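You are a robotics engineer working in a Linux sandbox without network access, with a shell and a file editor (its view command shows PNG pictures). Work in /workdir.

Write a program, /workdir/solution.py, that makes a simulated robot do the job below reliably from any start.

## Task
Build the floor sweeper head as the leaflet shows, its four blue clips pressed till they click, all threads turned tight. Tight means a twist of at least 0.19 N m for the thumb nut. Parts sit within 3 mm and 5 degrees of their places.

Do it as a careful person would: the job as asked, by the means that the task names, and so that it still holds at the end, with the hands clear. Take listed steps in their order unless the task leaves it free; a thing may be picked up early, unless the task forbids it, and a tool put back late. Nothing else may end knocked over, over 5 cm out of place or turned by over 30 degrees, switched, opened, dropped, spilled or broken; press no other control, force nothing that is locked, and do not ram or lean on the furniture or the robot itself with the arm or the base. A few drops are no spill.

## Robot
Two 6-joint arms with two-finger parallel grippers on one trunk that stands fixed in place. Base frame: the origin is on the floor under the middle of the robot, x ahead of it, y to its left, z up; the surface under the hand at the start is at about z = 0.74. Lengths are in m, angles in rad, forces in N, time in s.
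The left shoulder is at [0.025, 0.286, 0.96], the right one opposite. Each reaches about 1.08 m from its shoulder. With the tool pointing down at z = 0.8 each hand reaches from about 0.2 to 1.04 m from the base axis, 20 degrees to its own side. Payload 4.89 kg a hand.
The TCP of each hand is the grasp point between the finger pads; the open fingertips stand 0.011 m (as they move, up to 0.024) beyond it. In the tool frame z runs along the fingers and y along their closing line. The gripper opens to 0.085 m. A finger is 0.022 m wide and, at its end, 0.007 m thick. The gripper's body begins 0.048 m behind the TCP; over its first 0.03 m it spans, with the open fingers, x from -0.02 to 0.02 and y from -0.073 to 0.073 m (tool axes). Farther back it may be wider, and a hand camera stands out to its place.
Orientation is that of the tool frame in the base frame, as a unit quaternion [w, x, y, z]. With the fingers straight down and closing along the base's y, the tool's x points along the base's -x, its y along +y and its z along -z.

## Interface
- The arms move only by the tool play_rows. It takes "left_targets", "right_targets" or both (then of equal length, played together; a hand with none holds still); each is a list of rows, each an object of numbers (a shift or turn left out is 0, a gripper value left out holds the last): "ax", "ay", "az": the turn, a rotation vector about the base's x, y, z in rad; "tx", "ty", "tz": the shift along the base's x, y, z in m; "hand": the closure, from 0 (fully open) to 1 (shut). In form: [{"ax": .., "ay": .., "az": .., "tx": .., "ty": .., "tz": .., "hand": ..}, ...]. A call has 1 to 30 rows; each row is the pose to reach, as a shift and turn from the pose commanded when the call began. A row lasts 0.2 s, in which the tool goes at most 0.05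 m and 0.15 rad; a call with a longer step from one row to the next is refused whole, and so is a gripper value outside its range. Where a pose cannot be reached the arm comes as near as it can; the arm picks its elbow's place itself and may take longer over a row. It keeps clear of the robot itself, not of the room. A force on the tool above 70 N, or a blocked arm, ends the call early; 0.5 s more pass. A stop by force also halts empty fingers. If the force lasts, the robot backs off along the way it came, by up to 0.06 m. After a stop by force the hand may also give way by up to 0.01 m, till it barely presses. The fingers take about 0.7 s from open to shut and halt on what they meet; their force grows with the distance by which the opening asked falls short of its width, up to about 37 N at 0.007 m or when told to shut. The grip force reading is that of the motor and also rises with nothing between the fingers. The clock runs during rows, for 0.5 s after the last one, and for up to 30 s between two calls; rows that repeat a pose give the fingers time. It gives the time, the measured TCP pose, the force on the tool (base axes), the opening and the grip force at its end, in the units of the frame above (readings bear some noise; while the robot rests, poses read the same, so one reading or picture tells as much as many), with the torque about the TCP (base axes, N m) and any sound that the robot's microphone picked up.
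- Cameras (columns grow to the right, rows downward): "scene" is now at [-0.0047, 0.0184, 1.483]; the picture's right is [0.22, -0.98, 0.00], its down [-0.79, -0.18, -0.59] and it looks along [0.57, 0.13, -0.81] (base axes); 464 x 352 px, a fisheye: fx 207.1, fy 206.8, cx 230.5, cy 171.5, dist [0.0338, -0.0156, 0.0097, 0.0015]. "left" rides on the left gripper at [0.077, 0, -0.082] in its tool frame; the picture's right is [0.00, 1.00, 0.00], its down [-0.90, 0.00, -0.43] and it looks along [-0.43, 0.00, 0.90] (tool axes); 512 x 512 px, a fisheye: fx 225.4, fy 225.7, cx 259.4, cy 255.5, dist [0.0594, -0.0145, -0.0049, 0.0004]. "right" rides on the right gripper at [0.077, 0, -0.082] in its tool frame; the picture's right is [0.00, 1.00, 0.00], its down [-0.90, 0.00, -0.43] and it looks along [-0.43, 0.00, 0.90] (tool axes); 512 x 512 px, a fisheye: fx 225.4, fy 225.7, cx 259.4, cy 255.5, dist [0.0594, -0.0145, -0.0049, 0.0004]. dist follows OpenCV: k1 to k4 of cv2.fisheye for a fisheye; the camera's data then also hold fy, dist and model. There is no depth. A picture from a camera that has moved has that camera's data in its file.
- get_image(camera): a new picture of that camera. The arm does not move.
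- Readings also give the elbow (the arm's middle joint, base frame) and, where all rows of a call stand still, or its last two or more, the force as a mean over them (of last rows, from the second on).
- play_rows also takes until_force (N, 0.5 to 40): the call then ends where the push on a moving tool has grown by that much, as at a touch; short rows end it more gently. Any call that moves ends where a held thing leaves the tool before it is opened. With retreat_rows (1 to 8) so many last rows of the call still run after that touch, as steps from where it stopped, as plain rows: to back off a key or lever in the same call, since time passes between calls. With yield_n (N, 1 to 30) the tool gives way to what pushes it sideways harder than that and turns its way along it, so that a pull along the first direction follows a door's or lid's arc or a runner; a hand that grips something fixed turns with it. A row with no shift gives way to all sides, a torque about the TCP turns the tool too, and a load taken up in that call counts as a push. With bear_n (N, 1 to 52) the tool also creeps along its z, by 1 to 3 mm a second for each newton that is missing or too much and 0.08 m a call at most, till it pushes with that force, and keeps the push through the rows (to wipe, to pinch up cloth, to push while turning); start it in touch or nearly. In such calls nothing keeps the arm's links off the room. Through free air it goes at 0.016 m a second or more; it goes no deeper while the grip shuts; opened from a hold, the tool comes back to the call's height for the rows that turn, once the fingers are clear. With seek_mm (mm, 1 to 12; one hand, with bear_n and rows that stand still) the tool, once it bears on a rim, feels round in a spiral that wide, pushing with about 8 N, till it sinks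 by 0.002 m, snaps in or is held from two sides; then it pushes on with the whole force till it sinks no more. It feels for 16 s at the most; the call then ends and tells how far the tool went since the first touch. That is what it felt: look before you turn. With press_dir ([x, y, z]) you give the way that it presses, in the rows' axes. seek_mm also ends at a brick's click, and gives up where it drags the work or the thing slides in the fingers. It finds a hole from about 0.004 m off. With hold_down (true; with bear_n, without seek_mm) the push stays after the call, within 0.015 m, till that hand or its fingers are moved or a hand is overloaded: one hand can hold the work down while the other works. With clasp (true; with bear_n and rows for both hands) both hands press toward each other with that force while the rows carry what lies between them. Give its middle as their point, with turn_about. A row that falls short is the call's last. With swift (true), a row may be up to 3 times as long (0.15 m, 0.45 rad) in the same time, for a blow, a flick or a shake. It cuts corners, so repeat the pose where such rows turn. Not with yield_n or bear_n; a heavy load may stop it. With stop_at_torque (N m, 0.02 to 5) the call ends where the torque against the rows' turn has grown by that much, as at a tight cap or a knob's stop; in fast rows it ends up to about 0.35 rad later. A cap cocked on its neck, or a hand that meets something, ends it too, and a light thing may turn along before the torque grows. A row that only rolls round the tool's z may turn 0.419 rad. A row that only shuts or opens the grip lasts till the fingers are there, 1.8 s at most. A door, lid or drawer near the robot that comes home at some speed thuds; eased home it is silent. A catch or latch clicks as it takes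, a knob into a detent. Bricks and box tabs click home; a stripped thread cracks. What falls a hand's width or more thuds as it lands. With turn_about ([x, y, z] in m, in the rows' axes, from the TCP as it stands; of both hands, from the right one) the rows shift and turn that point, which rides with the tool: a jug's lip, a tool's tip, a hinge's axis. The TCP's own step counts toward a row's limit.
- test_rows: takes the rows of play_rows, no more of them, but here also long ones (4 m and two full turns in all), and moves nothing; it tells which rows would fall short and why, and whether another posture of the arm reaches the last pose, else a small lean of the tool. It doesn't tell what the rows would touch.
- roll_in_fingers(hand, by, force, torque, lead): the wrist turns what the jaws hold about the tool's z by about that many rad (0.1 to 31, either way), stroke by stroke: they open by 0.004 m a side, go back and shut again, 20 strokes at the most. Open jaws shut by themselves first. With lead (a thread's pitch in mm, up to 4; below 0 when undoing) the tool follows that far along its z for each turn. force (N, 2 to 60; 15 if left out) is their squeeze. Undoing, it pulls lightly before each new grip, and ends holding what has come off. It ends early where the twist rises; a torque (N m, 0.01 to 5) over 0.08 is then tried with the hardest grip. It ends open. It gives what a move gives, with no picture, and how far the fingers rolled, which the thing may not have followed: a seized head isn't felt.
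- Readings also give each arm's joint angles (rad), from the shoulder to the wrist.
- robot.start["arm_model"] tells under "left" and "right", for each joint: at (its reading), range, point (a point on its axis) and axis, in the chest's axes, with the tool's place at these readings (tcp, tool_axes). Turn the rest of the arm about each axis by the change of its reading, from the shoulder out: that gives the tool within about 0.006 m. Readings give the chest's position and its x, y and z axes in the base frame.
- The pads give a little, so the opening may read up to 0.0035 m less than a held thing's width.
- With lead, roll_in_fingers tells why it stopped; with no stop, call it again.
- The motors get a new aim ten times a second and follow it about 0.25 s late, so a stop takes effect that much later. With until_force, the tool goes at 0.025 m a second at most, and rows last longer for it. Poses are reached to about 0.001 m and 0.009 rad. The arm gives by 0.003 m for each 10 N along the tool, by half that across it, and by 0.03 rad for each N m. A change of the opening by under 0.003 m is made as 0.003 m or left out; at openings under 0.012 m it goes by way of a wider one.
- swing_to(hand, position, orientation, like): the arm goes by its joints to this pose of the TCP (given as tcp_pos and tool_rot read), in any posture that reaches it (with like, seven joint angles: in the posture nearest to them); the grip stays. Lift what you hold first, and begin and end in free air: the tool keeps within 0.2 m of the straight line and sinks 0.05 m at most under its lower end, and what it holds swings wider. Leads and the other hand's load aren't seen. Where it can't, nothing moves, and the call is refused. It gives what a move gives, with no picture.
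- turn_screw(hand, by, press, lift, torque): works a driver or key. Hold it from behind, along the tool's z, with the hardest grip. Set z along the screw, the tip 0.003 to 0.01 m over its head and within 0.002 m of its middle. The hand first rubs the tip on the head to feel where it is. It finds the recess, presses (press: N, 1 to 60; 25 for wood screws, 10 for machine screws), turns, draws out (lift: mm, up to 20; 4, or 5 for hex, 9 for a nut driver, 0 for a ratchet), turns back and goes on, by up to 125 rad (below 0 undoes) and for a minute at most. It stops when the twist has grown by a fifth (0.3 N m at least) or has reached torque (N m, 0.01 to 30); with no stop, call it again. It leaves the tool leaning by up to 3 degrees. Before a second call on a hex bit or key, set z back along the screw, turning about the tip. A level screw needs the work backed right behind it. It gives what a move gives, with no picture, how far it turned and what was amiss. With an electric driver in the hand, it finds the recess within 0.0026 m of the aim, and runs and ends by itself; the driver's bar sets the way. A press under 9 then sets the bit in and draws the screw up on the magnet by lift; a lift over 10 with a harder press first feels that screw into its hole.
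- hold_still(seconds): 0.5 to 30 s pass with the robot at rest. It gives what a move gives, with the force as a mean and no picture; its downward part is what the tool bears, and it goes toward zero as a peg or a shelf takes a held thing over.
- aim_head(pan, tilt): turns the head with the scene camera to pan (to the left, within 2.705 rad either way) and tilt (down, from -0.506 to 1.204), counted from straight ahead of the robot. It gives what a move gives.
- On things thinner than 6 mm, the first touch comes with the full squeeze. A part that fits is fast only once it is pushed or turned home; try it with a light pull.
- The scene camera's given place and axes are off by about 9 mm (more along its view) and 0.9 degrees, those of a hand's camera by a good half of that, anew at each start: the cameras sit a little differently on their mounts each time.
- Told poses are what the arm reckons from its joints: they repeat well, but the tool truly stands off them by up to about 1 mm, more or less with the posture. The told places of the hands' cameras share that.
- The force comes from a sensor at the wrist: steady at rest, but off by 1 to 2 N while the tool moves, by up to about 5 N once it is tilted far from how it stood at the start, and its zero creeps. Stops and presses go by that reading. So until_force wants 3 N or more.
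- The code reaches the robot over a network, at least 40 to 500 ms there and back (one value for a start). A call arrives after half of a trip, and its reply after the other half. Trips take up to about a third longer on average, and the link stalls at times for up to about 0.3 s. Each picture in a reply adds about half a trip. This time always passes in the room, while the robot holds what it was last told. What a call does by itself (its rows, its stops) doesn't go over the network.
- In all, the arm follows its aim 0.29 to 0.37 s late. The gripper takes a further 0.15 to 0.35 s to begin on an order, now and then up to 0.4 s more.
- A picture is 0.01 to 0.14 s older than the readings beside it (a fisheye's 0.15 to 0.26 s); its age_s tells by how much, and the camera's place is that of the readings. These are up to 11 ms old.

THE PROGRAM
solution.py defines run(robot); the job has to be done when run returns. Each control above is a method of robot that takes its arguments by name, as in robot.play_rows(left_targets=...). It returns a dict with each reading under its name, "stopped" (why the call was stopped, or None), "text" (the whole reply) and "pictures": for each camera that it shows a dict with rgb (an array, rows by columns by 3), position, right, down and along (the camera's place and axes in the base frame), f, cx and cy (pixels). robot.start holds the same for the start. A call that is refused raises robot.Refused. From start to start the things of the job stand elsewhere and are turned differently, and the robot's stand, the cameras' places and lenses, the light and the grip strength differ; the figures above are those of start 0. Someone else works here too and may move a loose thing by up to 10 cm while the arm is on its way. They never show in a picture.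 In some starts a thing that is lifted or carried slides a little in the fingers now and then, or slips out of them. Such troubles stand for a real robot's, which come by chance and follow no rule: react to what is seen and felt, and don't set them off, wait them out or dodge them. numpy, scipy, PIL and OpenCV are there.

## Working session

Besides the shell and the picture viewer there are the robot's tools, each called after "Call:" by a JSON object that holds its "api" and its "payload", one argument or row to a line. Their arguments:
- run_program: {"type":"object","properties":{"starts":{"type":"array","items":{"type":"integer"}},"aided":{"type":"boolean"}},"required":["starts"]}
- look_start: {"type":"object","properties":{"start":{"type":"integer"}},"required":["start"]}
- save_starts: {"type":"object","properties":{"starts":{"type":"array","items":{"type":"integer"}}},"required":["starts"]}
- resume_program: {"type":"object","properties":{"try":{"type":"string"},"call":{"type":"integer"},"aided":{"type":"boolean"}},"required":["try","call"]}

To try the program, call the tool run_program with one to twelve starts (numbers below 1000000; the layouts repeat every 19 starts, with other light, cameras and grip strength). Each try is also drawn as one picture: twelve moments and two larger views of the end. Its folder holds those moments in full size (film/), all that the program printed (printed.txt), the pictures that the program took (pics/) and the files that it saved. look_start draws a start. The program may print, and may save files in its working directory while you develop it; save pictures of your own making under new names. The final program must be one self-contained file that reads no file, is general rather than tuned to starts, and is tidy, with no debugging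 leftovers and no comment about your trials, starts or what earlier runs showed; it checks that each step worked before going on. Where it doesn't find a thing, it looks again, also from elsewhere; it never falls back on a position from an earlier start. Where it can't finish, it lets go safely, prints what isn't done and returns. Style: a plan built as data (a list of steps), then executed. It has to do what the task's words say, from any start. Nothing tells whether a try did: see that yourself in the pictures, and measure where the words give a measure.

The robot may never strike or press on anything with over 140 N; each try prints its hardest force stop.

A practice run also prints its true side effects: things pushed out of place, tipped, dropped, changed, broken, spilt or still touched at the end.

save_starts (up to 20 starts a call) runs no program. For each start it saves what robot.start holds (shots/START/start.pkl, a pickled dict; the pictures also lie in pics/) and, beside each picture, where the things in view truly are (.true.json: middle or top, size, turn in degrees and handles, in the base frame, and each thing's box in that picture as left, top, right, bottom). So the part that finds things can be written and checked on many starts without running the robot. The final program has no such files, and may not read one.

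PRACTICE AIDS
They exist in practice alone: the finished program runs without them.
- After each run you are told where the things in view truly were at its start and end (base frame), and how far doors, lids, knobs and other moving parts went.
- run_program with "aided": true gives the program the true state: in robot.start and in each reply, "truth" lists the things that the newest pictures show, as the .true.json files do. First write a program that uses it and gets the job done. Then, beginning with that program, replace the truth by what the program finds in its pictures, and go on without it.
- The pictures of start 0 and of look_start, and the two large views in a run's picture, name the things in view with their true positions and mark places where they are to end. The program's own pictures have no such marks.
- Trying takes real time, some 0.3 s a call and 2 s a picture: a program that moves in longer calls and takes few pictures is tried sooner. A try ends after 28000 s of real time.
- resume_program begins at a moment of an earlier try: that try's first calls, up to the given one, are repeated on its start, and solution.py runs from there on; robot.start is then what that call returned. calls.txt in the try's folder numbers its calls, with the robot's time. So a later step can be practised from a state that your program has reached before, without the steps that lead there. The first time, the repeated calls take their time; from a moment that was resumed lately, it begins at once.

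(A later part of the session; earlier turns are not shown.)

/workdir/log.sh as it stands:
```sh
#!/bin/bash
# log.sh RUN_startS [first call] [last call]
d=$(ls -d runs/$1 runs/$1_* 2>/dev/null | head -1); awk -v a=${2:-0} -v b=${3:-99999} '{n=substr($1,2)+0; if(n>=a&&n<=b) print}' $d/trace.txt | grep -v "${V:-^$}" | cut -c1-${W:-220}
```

Call:
{"api": "run_program", "payload": {
  "starts": [44,48,38,41,50,51,52,53],
  "aided": true
}}

```text
start 44: the program ran to its end; ended at 1619 s after 720 calls; force stops 0; side effects: none; picture: runs/014_start44/film.png
truly, at the start (base frame, m): bearing block middle [0.607, 0.148, 0.763], turned 139.0 degrees; bearing block middle [0.547, 0.163, 0.763], turned -2.0 degrees; bearing block middle [0.556, 0.427, 0.763], turned 3.0 degrees; bearing block middle [0.599, 0.362, 0.763], turned 109.0 degrees; brush roller middle [0.556, -0.241, 0.77], turned -90.0 degrees; roller comb middle [0.816, -0.366, 0.763], turned -137.0 degrees; dust box middle [0.768, 0.06, 0.764], turned 77.0 degrees; brush roller middle [0.626, -0.241, 0.77], turned -90.0 degrees; roller comb middle [0.736, -0.241, 0.765], turned -90.0 degrees; dust box middle [0.796, -0.121, 0.764], turned -90.0 degrees; sweeper hood middle [0.769, 0.381, 0.778], turned 140.0 degrees; pole bracket middle [0.736, 0.169, 0.774], turned 0.0 degrees; bearing clip middle [0.639, -0.392, 0.758], turned -141.0 degrees; bearing clip middle [0.865, -0.276, 0.748], turned -149.0 degrees; bearing clip middle [0.577, -0.421, 0.758], turned 102.0 degrees; bearing clip middle [0.588, -0.357, 0.758], turned -158.0 degrees
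truly, at the end (base frame, m): bearing block middle [0.604, -0.085, 0.767], turned 90.0 degrees; bearing block middle [0.658, -0.084, 0.767], turned -90.0 degrees; brush roller middle [0.659, -0.006, 0.769], turned -90.0 degrees; roller comb middle [0.578, -0.005, 0.769], turned 90.0 degrees; dust box middle [0.709, -0.004, 0.768], turned 90.0 degrees; brush roller middle [0.603, -0.005, 0.769], turned -90.0 degrees; roller comb middle [0.683, -0.004, 0.769], turned -90.0 degrees; dust box middle [0.552, -0.005, 0.768], turned -90.0 degrees; sweeper hood middle [0.712, 0.137, 0.797], turned 112.0 degrees; bearing clip middle [0.658, -0.084, 0.782], turned -90.0 degrees; bearing clip middle [0.604, -0.085, 0.782], turned -90.0 degrees; bearing clip middle [0.603, 0.075, 0.782], turned -90.0 degrees; thumb nut middle [0.681, -0.227, 0.757], turned 69.0 degrees; thumb nut middle [0.671, -0.445, 0.757], turned 111.0 degrees; motor boot middle [0.495, -0.74, 0.76], turned -90.0 degrees; tank seal middle [0.575, -0.72, 0.746], turned -90.0 degrees
[56] bearing block at x 27.25, y 80 mm on the chassis: the fingers did not close on the bearing block as they should.
[179] brush roller at x -27.25, y 0 mm on the chassis: dropped on purpose.
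[239] bearing clip at x -27.25, y 80 mm on the chassis: dropped on purpose.
[327] roller comb at x 53.3, y 0 mm on the chassis: dropped on purpose.
[442] hood at x 0, y 0 mm on the chassis: dropped on purpose.
[448] The brush roller at x 27.25, y 0 mm on the chassis seems to have left its seat.
[448] The roller comb at x 53.3, y 0 mm on the chassis seems to have left its seat.
[448] The dust box at x 78.85, y 0 mm on the chassis seems to have left its seat.
[481] brush roller at x 27.25, y 0 mm on the chassis: no brush roller is to be had.
[515] brush roller at x 27.25, y 0 mm on the chassis: no brush roller is to be had.
[549] brush roller at x 27.25, y 0 mm on the chassis: no brush roller is to be had.
[583] brush roller at x 27.25, y 0 mm on the chassis: no brush roller is to be had.
[617] brush roller at x 27.25, y 0 mm on the chassis: no brush roller is to be had.
[651] brush roller at x 27.25, y 0 mm on the chassis: no brush roller is to be had.
[685] brush roller at x 27.25, y 0 mm on the chassis: no brush roller is to be had.
[719] brush roller at x 27.25, y 0 mm on the chassis: no brush roller is to be had.
[719] Giving up: the brush roller at x 27.25, y 0 mm on the chassis could not be fitted.
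[720] Not done: brush roller at x 27.25, y 0 mm on the chassis.
[720] Not done: roller comb at x 53.3, y 0 mm on the chassis.
[720] Not done: dust box at x 78.85, y 0 mm on the chassis.
[720] Not done: hood at x 0, y 0 mm on the chassis.
[720] Not done: pole bracket at x 0, y 0 mm on the chassis.
[720] Not done: thumb nut at x 0, y 55 mm on the chassis.
[720] Not done: thumb nut at x 0, y -55 mm on the chassis.

start 48: the program ran to its end; ended at 1447 s after 649 calls; force stops 0; side effects: none; picture: runs/014_start48/film.png
truly, at the start (base frame, m): bearing block middle [0.572, 0.275, 0.763], turned 26.0 degrees; bearing block middle [0.608, 0.315, 0.763], turned 51.0 degrees; bearing block middle [0.622, 0.257, 0.763], turned 167.0 degrees; bearing block middle [0.834, 0.357, 0.763], turned -124.0 degrees; brush roller middle [0.606, -0.141, 0.77], turned -90.0 degrees; roller comb middle [0.719, -0.096, 0.765], turned 94.0 degrees; dust box middle [0.846, 0.134, 0.764], turned -90.0 degrees; brush roller middle [0.676, -0.141, 0.77], turned -90.0 degrees; roller comb middle [0.786, -0.141, 0.765], turned -90.0 degrees; dust box middle [0.815, -0.116, 0.764], turned 90.0 degrees; sweeper hood middle [0.778, 0.529, 0.778], turned -47.0 degrees; pole bracket middle [0.786, 0.269, 0.774], turned 0.0 degrees; bearing clip middle [0.803, -0.341, 0.758], turned 125.0 degrees; bearing clip middle [0.803, -0.297, 0.758], turned 31.0 degrees; bearing clip middle [0.912, -0.278, 0.748], turned -43.0 degrees; bearing clip middle [0.576, -0.328, 0.758], turned -72.0 degrees
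truly, at the end (base frame, m): bearing block middle [0.654, 0.015, 0.767], turned -90.0 degrees; bearing block middle [0.654, 0.175, 0.767], turned 90.0 degrees; bearing block middle [0.707, 0.015, 0.767], turned 90.0 degrees; bearing block middle [0.708, 0.175, 0.767], turned -90.0 degrees; brush roller middle [0.653, 0.095, 0.769], turned -90.0 degrees; roller comb middle [0.756, 0.086, 0.764], turned 89.0 degrees; dust box middle [0.846, 0.134, 0.764], turned -90.0 degrees; brush roller middle [0.708, 0.094, 0.769], turned -90.0 degrees; roller comb middle [0.786, -0.141, 0.765], turned -90.0 degrees; dust box middle [0.815, -0.116, 0.764], turned 90.0 degrees; sweeper hood middle [0.778, 0.529, 0.778], turned -47.0 degrees; pole bracket middle [0.786, 0.269, 0.774], turned 0.0 degrees; bearing clip middle [0.708, 0.175, 0.782], turned -90.0 degrees; bearing clip middle [0.654, 0.175, 0.782], turned 89.0 degrees; bearing clip middle [0.654, 0.015, 0.782], turned 90.0 degrees; bearing clip middle [0.707, 0.015, 0.782], turned 90.0 degrees
[116] bearing block at x -27.25, y -80 mm on the chassis: dropped on purpose.
[152] brush roller at x 27.25, y 0 mm on the chassis: dropped on purpose.
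[159] The bearing block at x 27.25, y -80 mm on the chassis seems to have left its seat.
[193] bearing block at x 27.25, y -80 mm on the chassis: no bearing block is to be had.
[227] bearing block at x 27.25, y -80 mm on the chassis: no bearing block is to be had.
[261] bearing block at x 27.25, y -80 mm on the chassis: no bearing block is to be had.
[295] bearing block at x 27.25, y -80 mm on the chassis: no bearing block is to be had.
[345] bearing block at x 27.25, y -80 mm on the chassis: no bearing block is to be had.
[531] roller comb at x 53.3, y 0 mm on the chassis: dropped on purpose.
[538] roller comb at x 53.3, y 0 mm on the chassis: no roller comb is to be had.
[577] roller comb at x 53.3, y 0 mm on the chassis: no roller comb is to be had.
[577] roller comb at x 53.3, y 0 mm on the chassis: no roller comb is to be had.
[615] roller comb at x 53.3, y 0 mm on the chassis: no roller comb is to be had.
[615] roller comb at x 53.3, y 0 mm on the chassis: no roller comb is to be had.
[648] roller comb at x 53.3, y 0 mm on the chassis: no roller comb is to be had.
[648] roller comb at x 53.3, y 0 mm on the chassis: no roller comb is to be had.
[648] Giving up: the roller comb at x 53.3, y 0 mm on the chassis could not be fitted.
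[649] Not done: roller comb at x 53.3, y 0 mm on the chassis.
[649] Not done: roller comb at x -53.3, y 0 mm on the chassis.
[649] Not done: dust box at x 78.85, y 0 mm on the chassis.
[649] Not done: dust box at x -78.85, y 0 mm on the chassis.
[649] Not done: hood at x 0, y 0 mm on the chassis.
[649] Not done: pole bracket at x 0, y 0 mm on the chassis.
[649] Not done: thumb nut at x 0, y 55 mm on the chassis.
[649] Not done: thumb nut at x 0, y -55 mm on the chassis.

start 38: the program ran to its end; ended at 1373 s after 667 calls; force stops 0; side effects: none; picture: runs/014_start38/film.png
truly, at the start (base frame, m): bearing block middle [0.622, 0.408, 0.763], turned 70.0 degrees; bearing block middle [0.62, 0.304, 0.763], turned 47.0 degrees; bearing block middle [0.812, 0.223, 0.763], turned -25.0 degrees; bearing block middle [0.621, 0.448, 0.763], turned -168.0 degrees; brush roller middle [0.656, -0.191, 0.77], turned -90.0 degrees; roller comb middle [0.798, -0.229, 0.765], turned -81.0 degrees; dust box middle [0.87, 0.079, 0.764], turned -104.0 degrees; brush roller middle [0.726, -0.191, 0.77], turned -90.0 degrees; roller comb middle [0.934, -0.281, 0.765], turned 93.0 degrees; dust box middle [0.896, -0.071, 0.764], turned -90.0 degrees; sweeper hood middle [0.861, 0.444, 0.778], turned 133.0 degrees; pole bracket middle [0.672, 0.207, 0.774], turned -15.0 degrees; bearing clip middle [0.643, -0.361, 0.758], turned -91.0 degrees; bearing clip middle [0.83, -0.161, 0.758], turned 156.0 degrees; bearing clip middle [0.884, -0.366, 0.758], turned -99.0 degrees; bearing clip middle [0.693, -0.314, 0.758], turned -25.0 degrees
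truly, at the end (base frame, m): sweeper hood middle [0.73, 0.045, 0.783], turned 90.0 degrees; pole bracket middle [0.73, 0.046, 0.835], turned -90.0 degrees; thumb nut middle [0.73, -0.01, 0.833], turned -53.0 degrees; thumb nut middle [0.73, 0.1, 0.833], turned 1.0 degrees; motor boot middle [0.595, -0.69, 0.76], turned -90.0 degrees; motor middle [0.605, -0.775, 0.782], turned -90.0 degrees; tank seal middle [0.675, -0.75, 0.746], turned -90.0 degrees
[58] bearing block at x 27.25, y 80 mm on the chassis: dropped on purpose.
[289] bearing clip at x -27.25, y -80 mm on the chassis: dropped on purpose.
[372] roller comb at x -53.3, y 0 mm on the chassis: dropped on purpose.
[387] roller comb at x -53.3, y 0 mm on the chassis: the right hand fell short of its aim (stopped in row 6 (right hand): the held thing left the tool; the commanded pose is now the measured one).
[518] hood at x 0, y 0 mm on the chassis: dropped on purpose.
[532] hood at x 0, y 0 mm on the chassis: the left hand fell short of its aim (stopped in row 4 (left hand): the held thing left the tool; the commanded pose is now the measured one).
[640] thumb nut at x 0, y -55 mm on the chassis: dropped on purpose.
[667] The sweeper head is built.

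start 41: the program ran to its end; ended at 1470 s after 689 calls; force stops 0; side effects: none; picture: runs/014_start41/film.png
truly, at the start (base frame, m): bearing block middle [0.475, 0.292, 0.763], turned -25.0 degrees; bearing block middle [0.515, 0.144, 0.763], turned 161.0 degrees; bearing block middle [0.533, 0.181, 0.763], turned -113.0 degrees; bearing block middle [0.532, 0.241, 0.763], turned 170.0 degrees; brush roller middle [0.506, -0.241, 0.77], turned -90.0 degrees; roller comb middle [0.641, -0.241, 0.765], turned -90.0 degrees; dust box middle [0.746, 0.034, 0.764], turned -90.0 degrees; brush roller middle [0.576, -0.241, 0.77], turned -90.0 degrees; roller comb middle [0.686, -0.241, 0.765], turned -90.0 degrees; dust box middle [0.799, -0.344, 0.764], turned 37.0 degrees; sweeper hood middle [0.653, 0.391, 0.779], turned 98.0 degrees; pole bracket middle [0.595, 0.192, 0.774], turned 92.0 degrees; bearing clip middle [0.478, -0.437, 0.758], turned 168.0 degrees; bearing clip middle [0.633, -0.405, 0.758], turned -135.0 degrees; bearing clip middle [0.512, -0.386, 0.758], turned 139.0 degrees; bearing clip middle [0.762, -0.238, 0.758], turned 163.0 degrees
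truly, at the end (base frame, m): bearing block middle [0.607, -0.085, 0.767], turned 90.0 degrees; bearing block middle [0.553, -0.085, 0.767], turned -90.0 degrees; brush roller middle [0.607, -0.006, 0.769], turned -90.0 degrees; roller comb middle [0.633, -0.006, 0.769], turned -90.0 degrees; dust box middle [0.502, -0.005, 0.768], turned -90.0 degrees; brush roller middle [0.553, -0.005, 0.769], turned -90.0 degrees; roller comb middle [0.527, -0.005, 0.769], turned -90.0 degrees; dust box middle [0.659, -0.005, 0.768], turned 90.0 degrees; sweeper hood middle [0.635, 0.142, 0.8], turned -21.0 degrees; bearing clip middle [0.553, -0.085, 0.782], turned -90.0 degrees; bearing clip middle [0.553, 0.075, 0.782], turned -90.0 degrees; bearing clip middle [0.607, -0.085, 0.782], turned -90.0 degrees; thumb nut middle [0.687, -0.407, 0.757], turned 14.0 degrees; thumb nut middle [0.706, -0.315, 0.757], turned -4.0 degrees; motor boot middle [0.445, -0.74, 0.76], turned -90.0 degrees; tank seal middle [0.525, -0.72, 0.746], turned -90.0 degrees
[177] bearing clip at x 27.25, y 80 mm on the chassis: dropped on purpose.
[377] hood at x 0, y 0 mm on the chassis: dropped on purpose.
[383] The roller comb at x 53.3, y 0 mm on the chassis seems to have left its seat.
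[383] The dust box at x 78.85, y 0 mm on the chassis seems to have left its seat.
[416] roller comb at x 53.3, y 0 mm on the chassis: no roller comb is to be had.
[416] roller comb at x 53.3, y 0 mm on the chassis: no roller comb is to be had.
[450] dust box at x 78.85, y 0 mm on the chassis: no dust box is to be had.
[484] hood at x 0, y 0 mm on the chassis: no hood is to be had.
[518] hood at x 0, y 0 mm on the chassis: no hood is to be had.
[552] hood at x 0, y 0 mm on the chassis: no hood is to be had.
[586] hood at x 0, y 0 mm on the chassis: no hood is to be had.
[620] hood at x 0, y 0 mm on the chassis: no hood is to be had.
[654] hood at x 0, y 0 mm on the chassis: no hood is to be had.
[688] hood at x 0, y 0 mm on the chassis: no hood is to be had.
[688] Giving up: the hood at x 0, y 0 mm on the chassis could not be fitted.
[689] Not done: hood at x 0, y 0 mm on the chassis.
[689] Not done: pole bracket at x 0, y 0 mm on the chassis.
[689] Not done: thumb nut at x 0, y 55 mm on the chassis.
[689] Not done: thumb nut at x 0, y -55 mm on the chassis.

start 50: the program ran to its end; ended at 904 s after 319 calls; force stops 0; side effects: none; picture: runs/014_start50/film.png
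truly, at the start (base frame, m): bearing block middle [0.571, 0.294, 0.763], turned -25.0 degrees; bearing block middle [0.589, 0.337, 0.763], turned -167.0 degrees; bearing block middle [0.525, 0.311, 0.763], turned 170.0 degrees; bearing block middle [0.545, 0.55, 0.763], turned 138.0 degrees; brush roller middle [0.556, -0.091, 0.77], turned -90.0 degrees; roller comb middle [0.864, -0.227, 0.76], turned 112.0 degrees; dust box middle [0.796, 0.184, 0.764], turned -90.0 degrees; brush roller middle [0.626, -0.091, 0.77], turned -90.0 degrees; roller comb middle [0.676, -0.266, 0.765], turned 176.0 degrees; dust box middle [0.796, 0.029, 0.764], turned -90.0 degrees; sweeper hood middle [0.725, 0.509, 0.779], turned 71.0 degrees; pole bracket middle [0.686, 0.328, 0.774], turned 162.0 degrees; bearing clip middle [0.529, -0.293, 0.758], turned 46.0 degrees; bearing clip middle [0.776, -0.253, 0.758], turned 55.0 degrees; bearing clip middle [0.713, -0.068, 0.758], turned 113.0 degrees; bearing clip middle [0.727, -0.177, 0.758], turned 105.0 degrees
truly, at the end (base frame, m): bearing block middle [0.659, 0.064, 0.767], turned -90.0 degrees; bearing block middle [0.604, 0.224, 0.767], turned 90.0 degrees; bearing block middle [0.605, 0.063, 0.767], turned 90.0 degrees; bearing block middle [0.659, 0.224, 0.767], turned 90.0 degrees; brush roller middle [0.589, -0.074, 0.767], turned -93.0 degrees; roller comb middle [0.865, -0.227, 0.76], turned 112.0 degrees; dust box middle [0.796, 0.184, 0.764], turned -90.0 degrees; brush roller middle [0.627, -0.091, 0.77], turned -90.0 degrees; roller comb middle [0.676, -0.266, 0.765], turned 176.0 degrees; dust box middle [0.796, 0.029, 0.764], turned -90.0 degrees; sweeper hood middle [0.725, 0.509, 0.779], turned 71.0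 degrees; pole bracket middle [0.686, 0.328, 0.774], turned 162.0 degrees; bearing clip middle [0.529, -0.293, 0.758], turned 46.0 degrees; bearing clip middle [0.776, -0.253, 0.758], turned 55.0 degrees; bearing clip middle [0.701, -0.096, 0.758], turned 120.0 degrees; bearing clip middle [0.727, -0.177, 0.758], turned 105.0 degrees
[97] bearing block at x 27.25, y -80 mm on the chassis: the fingers did not close on the bearing block as they should.
[154] brush roller at x 27.25, y 0 mm on the chassis: the right hand fell short of its aim (stopped in row 6 (right hand): the held thing left the tool; the commanded pose is now the measured one).
[265] brush roller at x 27.25, y 0 mm on the chassis: the right hand fell short of its aim (stopped in row 4 (right hand): the held thing left the tool; the commanded pose is now the measured one).
[317] Giving up: the brush roller at x 27.25, y 0 mm on the chassis could not be fitted.
[319] Not done: brush roller at x 27.25, y 0 mm on the chassis.
[319] Not done: brush roller at x -27.25, y 0 mm on the chassis.
[319] Not done: bearing clip at x 27.25, y 80 mm on the chassis.
[319] Not done: bearing clip at x -27.25, y 80 mm on the chassis.
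[319] Not done: bearing clip at x 27.25, y -80 mm on the chassis.
[319] Not done: bearing clip at x -27.25, y -80 mm on the chassis.
[319] Not done: roller comb at x 53.3, y 0 mm on the chassis.
[319] Not done: roller comb at x -53.3, y 0 mm on the chassis.
[319] Not done: dust box at x 78.85, y 0 mm on the chassis.
[319] Not done: dust box at x -78.85, y 0 mm on the chassis.
[319] Not done: hood at x 0, y 0 mm on the chassis.
[319] Not done: pole bracket at x 0, y 0 mm on the chassis.
[319] Not done: thumb nut at x 0, y 55 mm on the chassis.
[319] Not done: thumb nut at x 0, y -55 mm on the chassis.

start 51: the program ran to its end; ended at 703 s after 265 calls; force stops 0; side effects: none; picture: runs/014_start51/film.png
truly, at the start (base frame, m): bearing block middle [0.765, 0.284, 0.763], turned 11.0 degrees; bearing block middle [0.535, 0.396, 0.763], turned 85.0 degrees; bearing block middle [0.574, 0.251, 0.763], turned 12.0 degrees; bearing block middle [0.476, 0.235, 0.763], turned -160.0 degrees; brush roller middle [0.506, -0.141, 0.77], turned -90.0 degrees; roller comb middle [0.645, -0.097, 0.77], turned 100.0 degrees; dust box middle [0.746, 0.134, 0.764], turned -90.0 degrees; brush roller middle [0.576, -0.141, 0.77], turned -90.0 degrees; roller comb middle [0.735, -0.305, 0.754], turned -59.0 degrees; dust box middle [0.732, 0.009, 0.764], turned 121.0 degrees; sweeper hood middle [0.714, 0.472, 0.779], turned -162.0 degrees; pole bracket middle [0.686, 0.269, 0.774], turned 0.0 degrees; bearing clip middle [0.73, -0.225, 0.758], turned -35.0 degrees; bearing clip middle [0.492, -0.369, 0.748], turned -90.0 degrees; bearing clip middle [0.609, -0.368, 0.748], turned 14.0 degrees; bearing clip middle [0.795, -0.147, 0.758], turned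 -94.0 degrees
truly, at the end (base frame, m): bearing block middle [0.608, 0.013, 0.767], turned -90.0 degrees; bearing block middle [0.608, 0.174, 0.767], turned 90.0 degrees; bearing block middle [0.554, 0.174, 0.767], turned -90.0 degrees; bearing block middle [0.554, 0.013, 0.767], turned 89.0 degrees; brush roller middle [0.535, -0.107, 0.768], turned -90.0 degrees; roller comb middle [0.562, -0.296, 0.765], turned 0.0 degrees; dust box middle [0.746, 0.134, 0.764], turned -90.0 degrees; brush roller middle [0.576, -0.141, 0.77], turned -90.0 degrees; roller comb middle [0.735, -0.305, 0.754], turned -59.0 degrees; dust box middle [0.732, 0.009, 0.764], turned 121.0 degrees; sweeper hood middle [0.714, 0.472, 0.779], turned -162.0 degrees; pole bracket middle [0.686, 0.269, 0.774], turned 0.0 degrees; bearing clip middle [0.731, -0.225, 0.758], turned -35.0 degrees; bearing clip middle [0.492, -0.369, 0.748], turned -90.0 degrees; bearing clip middle [0.609, -0.368, 0.748], turned 14.0 degrees; bearing clip middle [0.795, -0.147, 0.758], turned -94.0 degrees
[142] brush roller at x 27.25, y 0 mm on the chassis: dropped on purpose.
[161] brush roller at x 27.25, y 0 mm on the chassis: no brush roller is to be had.
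[196] brush roller at x 27.25, y 0 mm on the chassis: no brush roller is to be had.
[196] brush roller at x 27.25, y 0 mm on the chassis: no brush roller is to be had.
[230] brush roller at x 27.25, y 0 mm on the chassis: no brush roller is to be had.
[230] brush roller at x 27.25, y 0 mm on the chassis: no brush roller is to be had.
[264] brush roller at x 27.25, y 0 mm on the chassis: no brush roller is to be had.
[264] brush roller at x 27.25, y 0 mm on the chassis: no brush roller is to be had.
[264] Giving up: the brush roller at x 27.25, y 0 mm on the chassis could not be fitted.
[265] Not done: brush roller at x 27.25, y 0 mm on the chassis.
[265] Not done: brush roller at x -27.25, y 0 mm on the chassis.
[265] Not done: bearing clip at x 27.25, y 80 mm on the chassis.
[265] Not done: bearing clip at x -27.25, y 80 mm on the chassis.
[265] Not done: bearing clip at x 27.25, y -80 mm on the chassis.
[265] Not done: bearing clip at x -27.25, y -80 mm on the chassis.
[265] Not done: roller comb at x 53.3, y 0 mm on the chassis.
[265] Not done: roller comb at x -53.3, y 0 mm on the chassis.
[265] Not done: dust box at x 78.85, y 0 mm on the chassis.
[265] Not done: dust box at x -78.85, y 0 mm on the chassis.
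[265] Not done: hood at x 0, y 0 mm on the chassis.
[265] Not done: pole bracket at x 0, y 0 mm on the chassis.
[265] Not done: thumb nut at x 0, y 55 mm on the chassis.
[265] Not done: thumb nut at x 0, y -55 mm on the chassis.

start 52: the program ran to its end; ended at 1585 s after 742 calls; force stops 0; side effects: none; picture: runs/014_start52/film.png
truly, at the start (base frame, m): bearing block middle [0.634, 0.385, 0.763], turned 45.0 degrees; bearing block middle [0.636, 0.457, 0.763], turned 170.0 degrees; bearing block middle [0.641, 0.505, 0.763], turned 110.0 degrees; bearing block middle [0.647, 0.347, 0.763], turned 23.0 degrees; brush roller middle [0.606, -0.141, 0.77], turned -90.0 degrees; roller comb middle [0.854, -0.342, 0.754], turned 60.0 degrees; dust box middle [0.838, 0.19, 0.764], turned -75.0 degrees; brush roller middle [0.676, -0.141, 0.77], turned -90.0 degrees; roller comb middle [0.786, -0.141, 0.765], turned -90.0 degrees; dust box middle [0.846, -0.021, 0.764], turned -90.0 degrees; sweeper hood middle [0.814, 0.458, 0.779], turned 22.0 degrees; pole bracket middle [0.786, 0.269, 0.774], turned 0.0 degrees; bearing clip middle [0.592, -0.32, 0.758], turned 22.0 degrees; bearing clip middle [0.718, -0.317, 0.758], turned 18.0 degrees; bearing clip middle [0.675, -0.302, 0.758], turned 57.0 degrees; bearing clip middle [0.883, -0.161, 0.758], turned -24.0 degrees
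truly, at the end (base frame, m): bearing block middle [0.708, 0.013, 0.767], turned 90.0 degrees; bearing block middle [0.654, 0.014, 0.767], turned -90.0 degrees; brush roller middle [0.709, 0.093, 0.769], turned -90.0 degrees; roller comb middle [0.628, 0.093, 0.769], turned 90.0 degrees; dust box middle [0.602, 0.093, 0.768], turned -90.0 degrees; brush roller middle [0.655, 0.093, 0.769], turned -90.0 degrees; roller comb middle [0.734, 0.093, 0.769], turned -90.0 degrees; dust box middle [0.759, 0.093, 0.768], turned 90.0 degrees; sweeper hood middle [0.749, 0.18, 0.806], turned -63.0 degrees; pole bracket middle [0.785, 0.269, 0.774], turned 0.0 degrees; bearing clip middle [0.655, 0.173, 0.782], turned 90.0 degrees; bearing clip middle [0.708, 0.013, 0.782], turned 90.0 degrees; bearing clip middle [0.654, 0.014, 0.782], turned 90.0 degrees; thumb nut middle [0.916, -0.224, 0.747], turned 154.0 degrees; thumb nut middle [0.715, -0.024, 0.757], turned 31.0 degrees; motor boot middle [0.545, -0.64, 0.76], turned -90.0 degrees
[251] bearing clip at x -27.25, y -80 mm on the chassis: dropped on purpose.
[340] dust box at x 78.85, y 0 mm on the chassis: dropped on purpose.
[347] The brush roller at x 27.25, y 0 mm on the chassis seems to have left its seat.
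[347] brush roller at x 27.25, y 0 mm on the chassis: no brush roller is to be had.
[388] dust box at x 78.85, y 0 mm on the chassis: the fingers met something on the way to a dust box.
[498] hood at x 0, y 0 mm on the chassis: dropped on purpose.
[504] The brush roller at x -27.25, y 0 mm on the chassis seems to have left its seat.
[504] The roller comb at x 53.3, y 0 mm on the chassis seems to have left its seat.
[504] The brush roller at x 27.25, y 0 mm on the chassis seems to have left its seat.
[504] The dust box at x 78.85, y 0 mm on the chassis seems to have left its seat.
[537] brush roller at x 27.25, y 0 mm on the chassis: no brush roller is to be had.
[571] brush roller at x 27.25, y 0 mm on the chassis: no brush roller is to be had.
[605] brush roller at x 27.25, y 0 mm on the chassis: no brush roller is to be had.
[639] brush roller at x 27.25, y 0 mm on the chassis: no brush roller is to be had.
[673] brush roller at x 27.25, y 0 mm on the chassis: no brush roller is to be had.
[707] brush roller at x 27.25, y 0 mm on the chassis: no brush roller is to be had.
[741] brush roller at x 27.25, y 0 mm on the chassis: no brush roller is to be had.
[741] Giving up: the brush roller at x 27.25, y 0 mm on the chassis could not be fitted.
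[742] Not done: brush roller at x 27.25, y 0 mm on the chassis.
[742] Not done: brush roller at x -27.25, y 0 mm on the chassis.
[742] Not done: roller comb at x 53.3, y 0 mm on the chassis.
[742] Not done: dust box at x 78.85, y 0 mm on the chassis.
[742] Not done: hood at x 0, y 0 mm on the chassis.
[742] Not done: pole bracket at x 0, y 0 mm on the chassis.
[742] Not done: thumb nut at x 0, y 55 mm on the chassis.
[742] Not done: thumb nut at x 0, y -55 mm on the chassis.

start 53: the program ran to its end; ended at 2064 s after 932 calls; force stops 0; side effects: none; picture: runs/014_start53/film.png
truly, at the start (base frame, m): bearing block middle [0.781, 0.313, 0.763], turned 116.0 degrees; bearing block middle [0.548, 0.339, 0.763], turned 133.0 degrees; bearing block middle [0.654, 0.282, 0.763], turned 58.0 degrees; bearing block middle [0.748, 0.249, 0.763], turned -115.0 degrees; brush roller middle [0.556, -0.091, 0.77], turned -90.0 degrees; roller comb middle [0.691, -0.091, 0.765], turned -90.0 degrees; dust box middle [0.625, 0.398, 0.764], turned -2.0 degrees; brush roller middle [0.626, -0.091, 0.77], turned -90.0 degrees; roller comb middle [0.852, -0.175, 0.751], turned -103.0 degrees; dust box middle [0.796, 0.029, 0.764], turned -90.0 degrees; sweeper hood middle [0.689, 0.531, 0.779], turned -2.0 degrees; pole bracket middle [0.649, 0.348, 0.774], turned 3.0 degrees; bearing clip middle [0.689, -0.266, 0.758], turned -106.0 degrees; bearing clip middle [0.534, -0.248, 0.758], turned -149.0 degrees; bearing clip middle [0.703, -0.212, 0.758], turned 28.0 degrees; bearing clip middle [0.598, -0.234, 0.758], turned -22.0 degrees
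truly, at the end (base frame, m): sweeper hood middle [0.63, 0.144, 0.783], turned -90.0 degrees; pole bracket middle [0.63, 0.145, 0.835], turned -90.0 degrees; thumb nut middle [0.63, 0.199, 0.833], turned -156.0 degrees; thumb nut middle [0.646, -0.03, 0.757], turned 156.0 degrees; motor boot middle [0.495, -0.59, 0.76], turned -90.0 degrees; motor middle [0.505, -0.675, 0.782], turned -90.0 degrees; tank seal middle [0.575, -0.57, 0.746], turned -90.0 degrees; tank seal middle [0.575, -0.65, 0.746], turned -90.0 degrees; clean tank middle [0.69, -0.565, 0.799], turned -90.0 degrees; impeller middle [0.505, -0.755, 0.748], turned -90.0 degrees; filler cap middle [0.715, -0.65, 0.754], turned -90.0 degrees
[507] pole bracket at x 0, y 0 mm on the chassis: dropped on purpose.
[562] thumb nut at x 0, y -55 mm on the chassis: dropped on purpose.
[586] thumb nut at x 0, y -55 mm on the chassis: the right hand fell short of its aim (stopped in row 13 (right hand): the held thing left the tool; the commanded pose is now the measured one).
[625] The hood at x 0, y 0 mm on the chassis seems to have left its seat.
[625] hood at x 0, y 0 mm on the chassis: no hood is to be had.
[659] The brush roller at x 27.25, y 0 mm on the chassis seems to have left its seat.
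[659] The brush roller at x -27.25, y 0 mm on the chassis seems to have left its seat.
[659] The roller comb at x 53.3, y 0 mm on the chassis seems to have left its seat.
[659] The roller comb at x -53.3, y 0 mm on the chassis seems to have left its seat.
[659] The dust box at x 78.85, y 0 mm on the chassis seems to have left its seat.
[659] The dust box at x -78.85, y 0 mm on the chassis seems to have left its seat.
[659] brush roller at x 27.25, y 0 mm on the chassis: no brush roller is to be had.
[693] The bearing block at x -27.25, y 80 mm on the chassis seems to have left its seat.
[693] bearing block at x -27.25, y 80 mm on the chassis: no bearing block is to be had.
[727] bearing block at x -27.25, y 80 mm on the chassis: no bearing block is to be had.
[761] bearing block at x -27.25, y 80 mm on the chassis: no bearing block is to be had.
[795] bearing block at x -27.25, y 80 mm on the chassis: no bearing block is to be had.
[829] bearing block at x -27.25, y 80 mm on the chassis: no bearing block is to be had.
[863] bearing block at x -27.25, y 80 mm on the chassis: no bearing block is to be had.
[897] bearing block at x -27.25, y 80 mm on the chassis: no bearing block is to be had.
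[931] bearing block at x -27.25, y 80 mm on the chassis: no bearing block is to be had.
[931] Giving up: the bearing block at x -27.25, y 80 mm on the chassis could not be fitted.
[932] Not done: bearing block at x -27.25, y 80 mm on the chassis.
[932] Not done: brush roller at x 27.25, y 0 mm on the chassis.
[932] Not done: brush roller at x -27.25, y 0 mm on the chassis.
[932] Not done: roller comb at x 53.3, y 0 mm on the chassis.
[932] Not done: roller comb at x -53.3, y 0 mm on the chassis.
[932] Not done: dust box at x 78.85, y 0 mm on the chassis.
[932] Not done: dust box at x -78.85, y 0 mm on the chassis.
[932] Not done: hood at x 0, y 0 mm on the chassis.
[932] Not done: thumb nut at x 0, y -55 mm on the chassis.
```

```bash
cd /workdir; V="chassis \|tight\|colour\|== step\|sight" W=190 ./log.sh 014_start50 140 320 | head -70
```

```text
[144] measure bearing block 0.5 -0.2 0.4 -0.4 -0.3 -0.5 0.67 300
[149] inspect brush roller moved 0.4 0.7 0.5 tilt 4 (0.99, 0.68, [(159, 0.68, 2), (157, 0.68, 2)])
[149] move right brush roller cost -1.6 grasp 0.035 0.0 4 at 555.3 -91.6 752.4 -0.4 3.9 -0.1  
[154]    reply: stopped in row 6 (right hand): the held thing left the tool; the commanded pose is now the measured one {}
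[154] !!! brush roller at x 27.25, y 0 mm on the chassis: the right hand fell short of its aim (stopped in row 6 (right hand): the held thing left the tool; the commanded pose is now the mea
[161] look for brush roller at 583.7 -48.6 750.0 found ('589.0 -75.4 766.3', 1, (0.76, 0.63, [(162, 0.63, 2), (162, 0.63, 2)]))
[161] measure bearing block 0.6 -0.2 0.0 0.1 0.7 0.2 0.55 150
[161] measure bearing block 0.7 -0.1 -0.4 0.6 -1.0 0.4 0.69 259
[161] measure bearing block 0.8 -0.7 0.1 0.6 1.0 -0.0 0.66 251
[165] inspect bearing clip moved 0.4 -0.1 -0.6 tilt 0 (1.11, 0.75, [(132, 0.75, 2), (86, 0.4, 1), (85, 0.43, 1)])
[165] move right bearing clip cost 74.5 grasp 0.016 0.1 0 at 712.9 -68.5 750.0 -0.0 0.0 23.3 aside 
[177] inspect bearing clip moved -0.2 -0.1 1.8 tilt 0 (1.1, 0.72, [(126, 0.72, 2), (87, 0.39, 1), (81, 0.41, 1)])
[177] move right bearing clip cost 63.9 grasp 0.016 0.1 0 at 700.7 -96.0 750.4 0.0 -0.0 30.5 aside 
[189] inspect bearing clip moved -0.1 0.0 -0.6 tilt 0 (1.06, 0.72, [(129, 0.72, 2), (76, 0.41, 1), (74, 0.37, 1)])
[189] move right bearing clip cost 64.1 grasp 0.016 0.1 0 at 700.4 -96.3 750.4 0.0 -0.0 30.7 aside 
[201] inspect bearing clip moved -0.1 -0.3 0.3 tilt 0 (1.12, 0.74, [(131, 0.74, 2), (92, 0.44, 1), (85, 0.39, 1)])
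[201] move right bearing clip cost 63.8 grasp 0.016 0.1 0 at 700.3 -96.9 750.5 0.0 -0.0 29.6 aside 
[213] inspect bearing clip moved 0.0 -0.1 -0.6 tilt 0 (1.08, 0.73, [(129, 0.73, 2), (84, 0.43, 1), (84, 0.4, 1)])
[213] move right bearing clip cost 63.5 grasp 0.016 0.1 0 at 700.3 -96.0 750.4 0.0 0.0 29.9 aside 
[225] inspect bearing clip moved 0.1 -0.5 -0.7 tilt 0 (1.08, 0.75, [(134, 0.75, 2), (101, 0.46, 1), (95, 0.41, 1)])
[225] move right bearing clip cost 64.7 grasp 0.016 0.1 0 at 701.1 -96.6 749.8 -0.0 0.0 30.6 aside 
[237] inspect bearing clip moved -0.7 -0.3 0.0 tilt 0 (1.06, 0.71, [(124, 0.71, 2), (85, 0.4, 1), (79, 0.42, 1)])
[237] move right bearing clip cost 63.3 grasp 0.016 0.1 0 at 699.9 -96.7 750.6 0.0 0.0 29.4 aside 
[249] inspect bearing clip moved 0.2 -0.3 -1.1 tilt 0 (1.11, 0.76, [(136, 0.76, 2), (101, 0.46, 1), (98, 0.42, 1)])
[249] move right bearing clip cost 63.5 grasp 0.016 0.1 0 at 700.4 -96.3 750.3 -0.0 0.0 29.9 aside 
[261] inspect bearing clip moved -0.2 -0.3 -0.1 tilt 0 (1.08, 0.7, [(125, 0.7, 2), (72, 0.37, 1), (66, 0.39, 1)])
[261] move right bearing clip cost 63.9 grasp 0.016 0.1 0 at 700.4 -96.5 750.3 0.0 -0.0 30.2 aside 
[265]    reply: stopped in row 4 (right hand): the held thing left the tool; the commanded pose is now the measured one {}
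[265] !!! brush roller at x 27.25, y 0 mm on the chassis: the right hand fell short of its aim (stopped in row 4 (right hand): the held thing left the tool; the commanded pose is now the mea
[271] look for bearing clip at 700.4 -96.5 750.0 found ('701.0 -96.4 757.8', 0, (1.03, 0.68, [(122, 0.68, 2), (75, 0.37, 1), (68, 0.4, 1)]))
[271] measure bearing block -0.2 -0.1 0.2 0.7 0.4 0.3 0.64 305
[271] measure bearing block 0.9 -0.6 0.2 0.6 0.4 -0.3 0.67 307
[305] measure bearing block 0.3 -0.6 0.1 0.2 0.9 -1.0 0.59 232
[305] measure bearing block 0.9 -0.4 0.4 0.6 0.4 0.4 0.66 306
[305] measure bearing block 0.3 -0.5 0.2 -0.2 -0.6 -0.4 0.73 197
[305] measure bearing block 1.1 -0.6 0.5 0.4 0.3 -0.2 0.63 249
[305] measure brush roller 0.1 -1.1 0.8 1.0 0.7 1.0 0.21 261
[305]       TRUTH off -69.4 -216.4 -2.9 tilt 93 mine 1
[305] leaflet 239.8 -34.4 -9.2 0.0 -0.0 -2.7 0.56
[305] found [('hood', '723.7 509.2 778.4', 0), ('roller', '588.5 -75.6 767.2', 1), ('roller', '626.0 -92.1 769.4', 0), ('box', '795.8 184.2 764.0', 5), ('box', '793.1 28.4 764.2', 5), ('comb
[309] inspect bearing clip moved 0.3 -0.1 0.1 tilt 0 (1.1, 0.74, [(130, 0.74, 2), (90, 0.4, 1), (83, 0.42, 1)])
[309] move right bearing clip cost 63.8 grasp 0.016 0.1 0 at 700.9 -96.1 750.5 0.0 0.0 30.6 aside 
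[319] !!! Not done: brush roller at x 27.25, y 0 mm on the chassis.
[319] !!! Not done: brush roller at x -27.25, y 0 mm on the chassis.
[319] !!! Not done: bearing clip at x 27.25, y 80 mm on the chassis.
[319] !!! Not done: bearing clip at x -27.25, y 80 mm on the chassis.
[319] !!! Not done: bearing clip at x 27.25, y -80 mm on the chassis.
[319] !!! Not done: bearing clip at x -27.25, y -80 mm on the chassis.
[319] !!! Not done: roller comb at x 53.3, y 0 mm on the chassis.
[319] !!! Not done: roller comb at x -53.3, y 0 mm on the chassis.
[319] !!! Not done: dust box at x 78.85, y 0 mm on the chassis.
[319] !!! Not done: dust box at x -78.85, y 0 mm on the chassis.
[319] !!! Not done: hood at x 0, y 0 mm on the chassis.
[319] !!! Not done: pole bracket at x 0, y 0 mm on the chassis.
[319] !!! Not done: thumb nut at x 0, y 55 mm on the chassis.
[319] !!! Not done: thumb nut at x 0, y -55 mm on the chassis.
[319] end, cpu 428 peak MB 643
```

```bash
cd /workdir && V="chassis -\|chassis [0-9]\|tight\|colour\|== step\|sight\|measure" W=190 ./log.sh 014_start51 125 200 | head -40; ls runs/014_start50/views* runs/014_start51/views* | sed 's/.*views_//' | tr '\n' ' '
```

```text
[125]    reply: None {'the left tool went since the first touch': [-0.0011, 0.0, -0.0001]}
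[125]    height 0.1 0.5 2.0 -0.1 -1.2 -1.5 [-4.4, 5.7, 7.6]
[136] inspect brush roller moved 0.3 0.3 0.8 tilt 6 (1.04, 0.7, [(159, 0.7, 2), (153, 0.68, 2)])
[136] move right brush roller cost -1.6 grasp 0.035 0.0 6 at 505.3 -140.5 752.5 8.8 0.8 179.8  
[141] DROP brush roller at -49.3 -200.1 100.0 7.2 1.1 179.6
[142]    reply: None {'heard': 'thud'}
[142] !!! brush roller at x 27.25, y 0 mm on the chassis: dropped on purpose.
[149] look for brush roller at 505.3 -140.5 750.0 found ('535.5 -107.6 766.2', 1, (0.76, 0.63, [(149, 0.63, 2), (149, 0.63, 2)]))
[153] inspect roller comb moved 0.2 0.1 -0.6 tilt 5 (1.13, 0.54, [(147, 0.54, 2), (42, 0.26, -2)])
[153] move right roller comb cost 71.6 grasp 0.008 0.0 5 at 645.5 -96.1 755.2 4.7 -1.6 9.6 aside 
[161] !!! brush roller at x 27.25, y 0 mm on the chassis: no brush roller is to be had.
[196]       TRUTH off -73.6 -199.1 -1.5 tilt 33 mine 2
[196] leaflet 247.1 13.5 -9.6 -0.0 0.0 1.9 0.55
[196] found [('hood', '713.4 471.5 778.4', 0), ('roller', '577.0 -141.4 769.5', 1), ('roller', '535.5 -107.8 767.7', 0), ('box', '733.6 10.1 762.6', 1), ('box', '745.4 133.5 764.4', 1), ('co
[196] !!! brush roller at x 27.25, y 0 mm on the chassis: no brush roller is to be had.
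[196] !!! brush roller at x 27.25, y 0 mm on the chassis: no brush roller is to be had.
048_survey.pkl 053_inspect.pkl 072_inspect.pkl 094_inspect.pkl 103_inspect.pkl 123_inspect.pkl 127_inspect.pkl 149_inspect.pkl 161_lost.pkl 165_inspect.pkl 177_inspect.pkl 189_inspect.pkl 201_inspect.pkl 213_inspect.pkl 225_inspect.pkl 237_inspect.pkl 249_inspect.pkl 261_inspect.pkl 271_lost.pkl 305_survey.pkl 309_inspect.pkl 048_survey.pkl 053_inspect.pkl 072_inspect.pkl 093_inspect.pkl 114_inspect.pkl 136_inspect.pkl 149_lost.pkl 153_inspect.pkl 196_survey.pkl 230_survey.pkl 264_survey.pkl 
```

```bash
cd /workdir && for s in 41:377:420 44:442:482 52:498:540 53:562:626 48:152:200 48:531:578; do IFS=: read a b c <<< "$s"; echo "--- $a"; V="chassis -\|chassis [0-9]\|tight\|colour\|== step\|sight\|measure\|TRUTH\|leaflet\|reply" W=250 ./log.sh 014_start$a $b $c; done; grep -h "DROP" runs/014*/trace.txt | cut -c1-100
```

```text
--- 41
[377] !!! hood at x 0, y 0 mm on the chassis: dropped on purpose.
[383] look for hood at 642.8 207.7 750.0 found None
[383] !!! The roller comb at x 53.3, y 0 mm on the chassis seems to have left its seat.
[383] !!! The dust box at x 78.85, y 0 mm on the chassis seems to have left its seat.
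[416] found [('comb', '637.7 -29.5 765.5', 13), ('nut', '705.3 -313.7 757.8', 0), ('nut', '686.4 -405.9 757.4', 0)]
[416] !!! roller comb at x 53.3, y 0 mm on the chassis: no roller comb is to be had.
[416] !!! roller comb at x 53.3, y 0 mm on the chassis: no roller comb is to be had.
--- 44
[442] !!! hood at x 0, y 0 mm on the chassis: dropped on purpose.
[448] look for hood at 728.9 206.8 750.0 found None
[448] !!! The brush roller at x 27.25, y 0 mm on the chassis seems to have left its seat.
[448] !!! The roller comb at x 53.3, y 0 mm on the chassis seems to have left its seat.
[448] !!! The dust box at x 78.85, y 0 mm on the chassis seems to have left its seat.
[481] found [('nut', '680.7 -228.1 757.5', 0), ('nut', '670.4 -445.6 758.2', 0)]
[481] !!! brush roller at x 27.25, y 0 mm on the chassis: no brush roller is to be had.
--- 52
[498] !!! hood at x 0, y 0 mm on the chassis: dropped on purpose.
[504] look for hood at 755.2 248.3 750.0 found None
[504] !!! The brush roller at x -27.25, y 0 mm on the chassis seems to have left its seat.
[504] !!! The roller comb at x 53.3, y 0 mm on the chassis seems to have left its seat.
[504] !!! The brush roller at x 27.25, y 0 mm on the chassis seems to have left its seat.
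[504] !!! The dust box at x 78.85, y 0 mm on the chassis seems to have left its seat.
[537] found [('nut', '715.2 -24.4 758.6', 0), ('nut', '916.4 -224.3 747.8', 0)]
[537] !!! brush roller at x 27.25, y 0 mm on the chassis: no brush roller is to be had.
--- 53
[562] !!! thumb nut at x 0, y -55 mm on the chassis: dropped on purpose.
[568] look for thumb nut at 718.8 -50.1 750.0 found ('734.1 -87.4 757.0', 180, (1.13, 0.66, [(119, 0.66, -2), (82, 0.6, 2)]))
[572] inspect thumb nut moved -0.1 0.5 0.6 tilt 180 (1.16, 0.63, [(110, 0.63, -2), (86, 0.62, 2)])
[577] inspect thumb nut moved 0.5 0.4 -0.3 tilt 180 (1.16, 0.53, [(84, 0.53, -2), (66, 0.52, 2)])
[582] inspect thumb nut moved -0.2 -0.5 -0.0 tilt 180 (1.18, 0.65, [(114, 0.65, -2), (88, 0.63, 2)])
[582] move right thumb nut cost 15.3 grasp 0.0256 2.4 40 at 734.3 -87.0 764.6 109.1 -143.2 0.0 aside 
[591] look for thumb nut at 734.3 -87.0 750.0 found ('645.5 -31.2 758.0', 0, (0.62, 0.8, [(121, 0.8, 2), (52, 0.41, -2)]))
[625] !!! The hood at x 0, y 0 mm on the chassis seems to have left its seat.
[625] found [('nut', '645.7 -31.1 757.7', 0)]
[625] !!! hood at x 0, y 0 mm on the chassis: no hood is to be had.
--- 48
[152] !!! brush roller at x 27.25, y 0 mm on the chassis: dropped on purpose.
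[159] look for brush roller at 670.6 -10.7 750.0 found None
[159] !!! The bearing block at x 27.25, y -80 mm on the chassis seems to have left its seat.
[193] found [('hood', '778.3 528.6 777.1', 4), ('roller', '676.0 -141.2 768.5', 1), ('box', '845.5 134.0 763.1', 3), ('comb', '785.2 -140.7 764.7', 2), ('comb', '718.9 -97.1 762.7', 2), ('bracket', '785.8 269.1 774.0', 0), ('clip', '575.2 -327.8 758.
[193] !!! bearing block at x 27.25, y -80 mm on the chassis: no bearing block is to be had.
--- 48
[531] !!! roller comb at x 53.3, y 0 mm on the chassis: dropped on purpose.
[538] look for roller comb at 729.2 -12.4 750.0 found ('755.9 86.3 763.8', 70, (0.94, 0.5, [(162, 0.5, 0), (57, 0.28, 0)]))
[538] !!! roller comb at x 53.3, y 0 mm on the chassis: no roller comb is to be had.
[572] found [('hood', '778.6 529.0 777.2', 4), ('box', '846.8 134.2 763.5', 0), ('comb', '785.8 -140.1 764.2', 1), ('comb', '747.9 86.5 767.6', 14), ('bracket', '786.3 269.4 773.7', 0), ('nut', '739.3 -291.5 757.3', 0), ('nut', '867.7 -160.3 756.3', 
[577] inspect roller comb moved 8.7 -0.0 -3.7 tilt 70 (0.95, 0.58, [(199, 0.58, 0), (57, 0.29, 0)])
[577] !!! roller comb at x 53.3, y 0 mm on the chassis: no roller comb is to be had.
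[577] !!! roller comb at x 53.3, y 0 mm on the chassis: no roller comb is to be had.
[57] DROP bearing block at 4.5 214.7 100.8 -0.1 0.2 36.5
[288] DROP bearing clip at 35.8 -133.0 96.1 -0.3 -0.3 126.5
[371] DROP roller comb at 129.1 -176.9 99.0 -0.1 -0.8 72.4
[517] DROP hood at 122.4 313.9 102.9 -2.1 2.6 34.5
[639] DROP thumb nut at 81.5 -149.4 122.8 -0.3 -0.2 29.5
[176] DROP bearing clip at 48.2 -4.7 104.5 0.1 -0.1 166.6
[376] DROP hood at 58.8 142.6 96.2 0.0 0.2 -112.2
[178] DROP brush roller at -3.5 -115.2 97.5 0.3 1.5 179.8
[238] DROP bearing clip at 37.4 -127.8 99.5 0.3 0.3 158.3
[326] DROP roller comb at 149.5 -192.1 96.9 0.6 1.9 153.8
[441] DROP hood at 81.6 144.5 99.6 -0.9 2.0 19.8
[115] DROP bearing block at -29.1 -24.7 99.2 -0.3 0.2 22.0
[151] DROP brush roller at 21.5 -42.8 98.9 1.7 1.1 179.9
[530] DROP roller comb at 57.6 -37.4 97.2 -0.2 -0.2 0.2
[141] DROP brush roller at -49.3 -200.1 100.0 7.2 1.1 179.6
[250] DROP bearing clip at 77.9 -134.8 98.8 -0.1 -0.1 134.0
[339] DROP dust box at 106.6 29.4 94.9 -0.2 0.1 5.2
[497] DROP hood at 54.6 86.3 95.6 -0.2 0.1 29.8
[157] DROP brush roller at -0.5 -156.0 97.8 0.9 1.1 179.7
[506] DROP pole bracket at 17.3 86.3 96.3 0.1 0.1 38.8
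[561] DROP thumb nut at 87.3 -194.3 122.9 0.1 0.1 11.7
```

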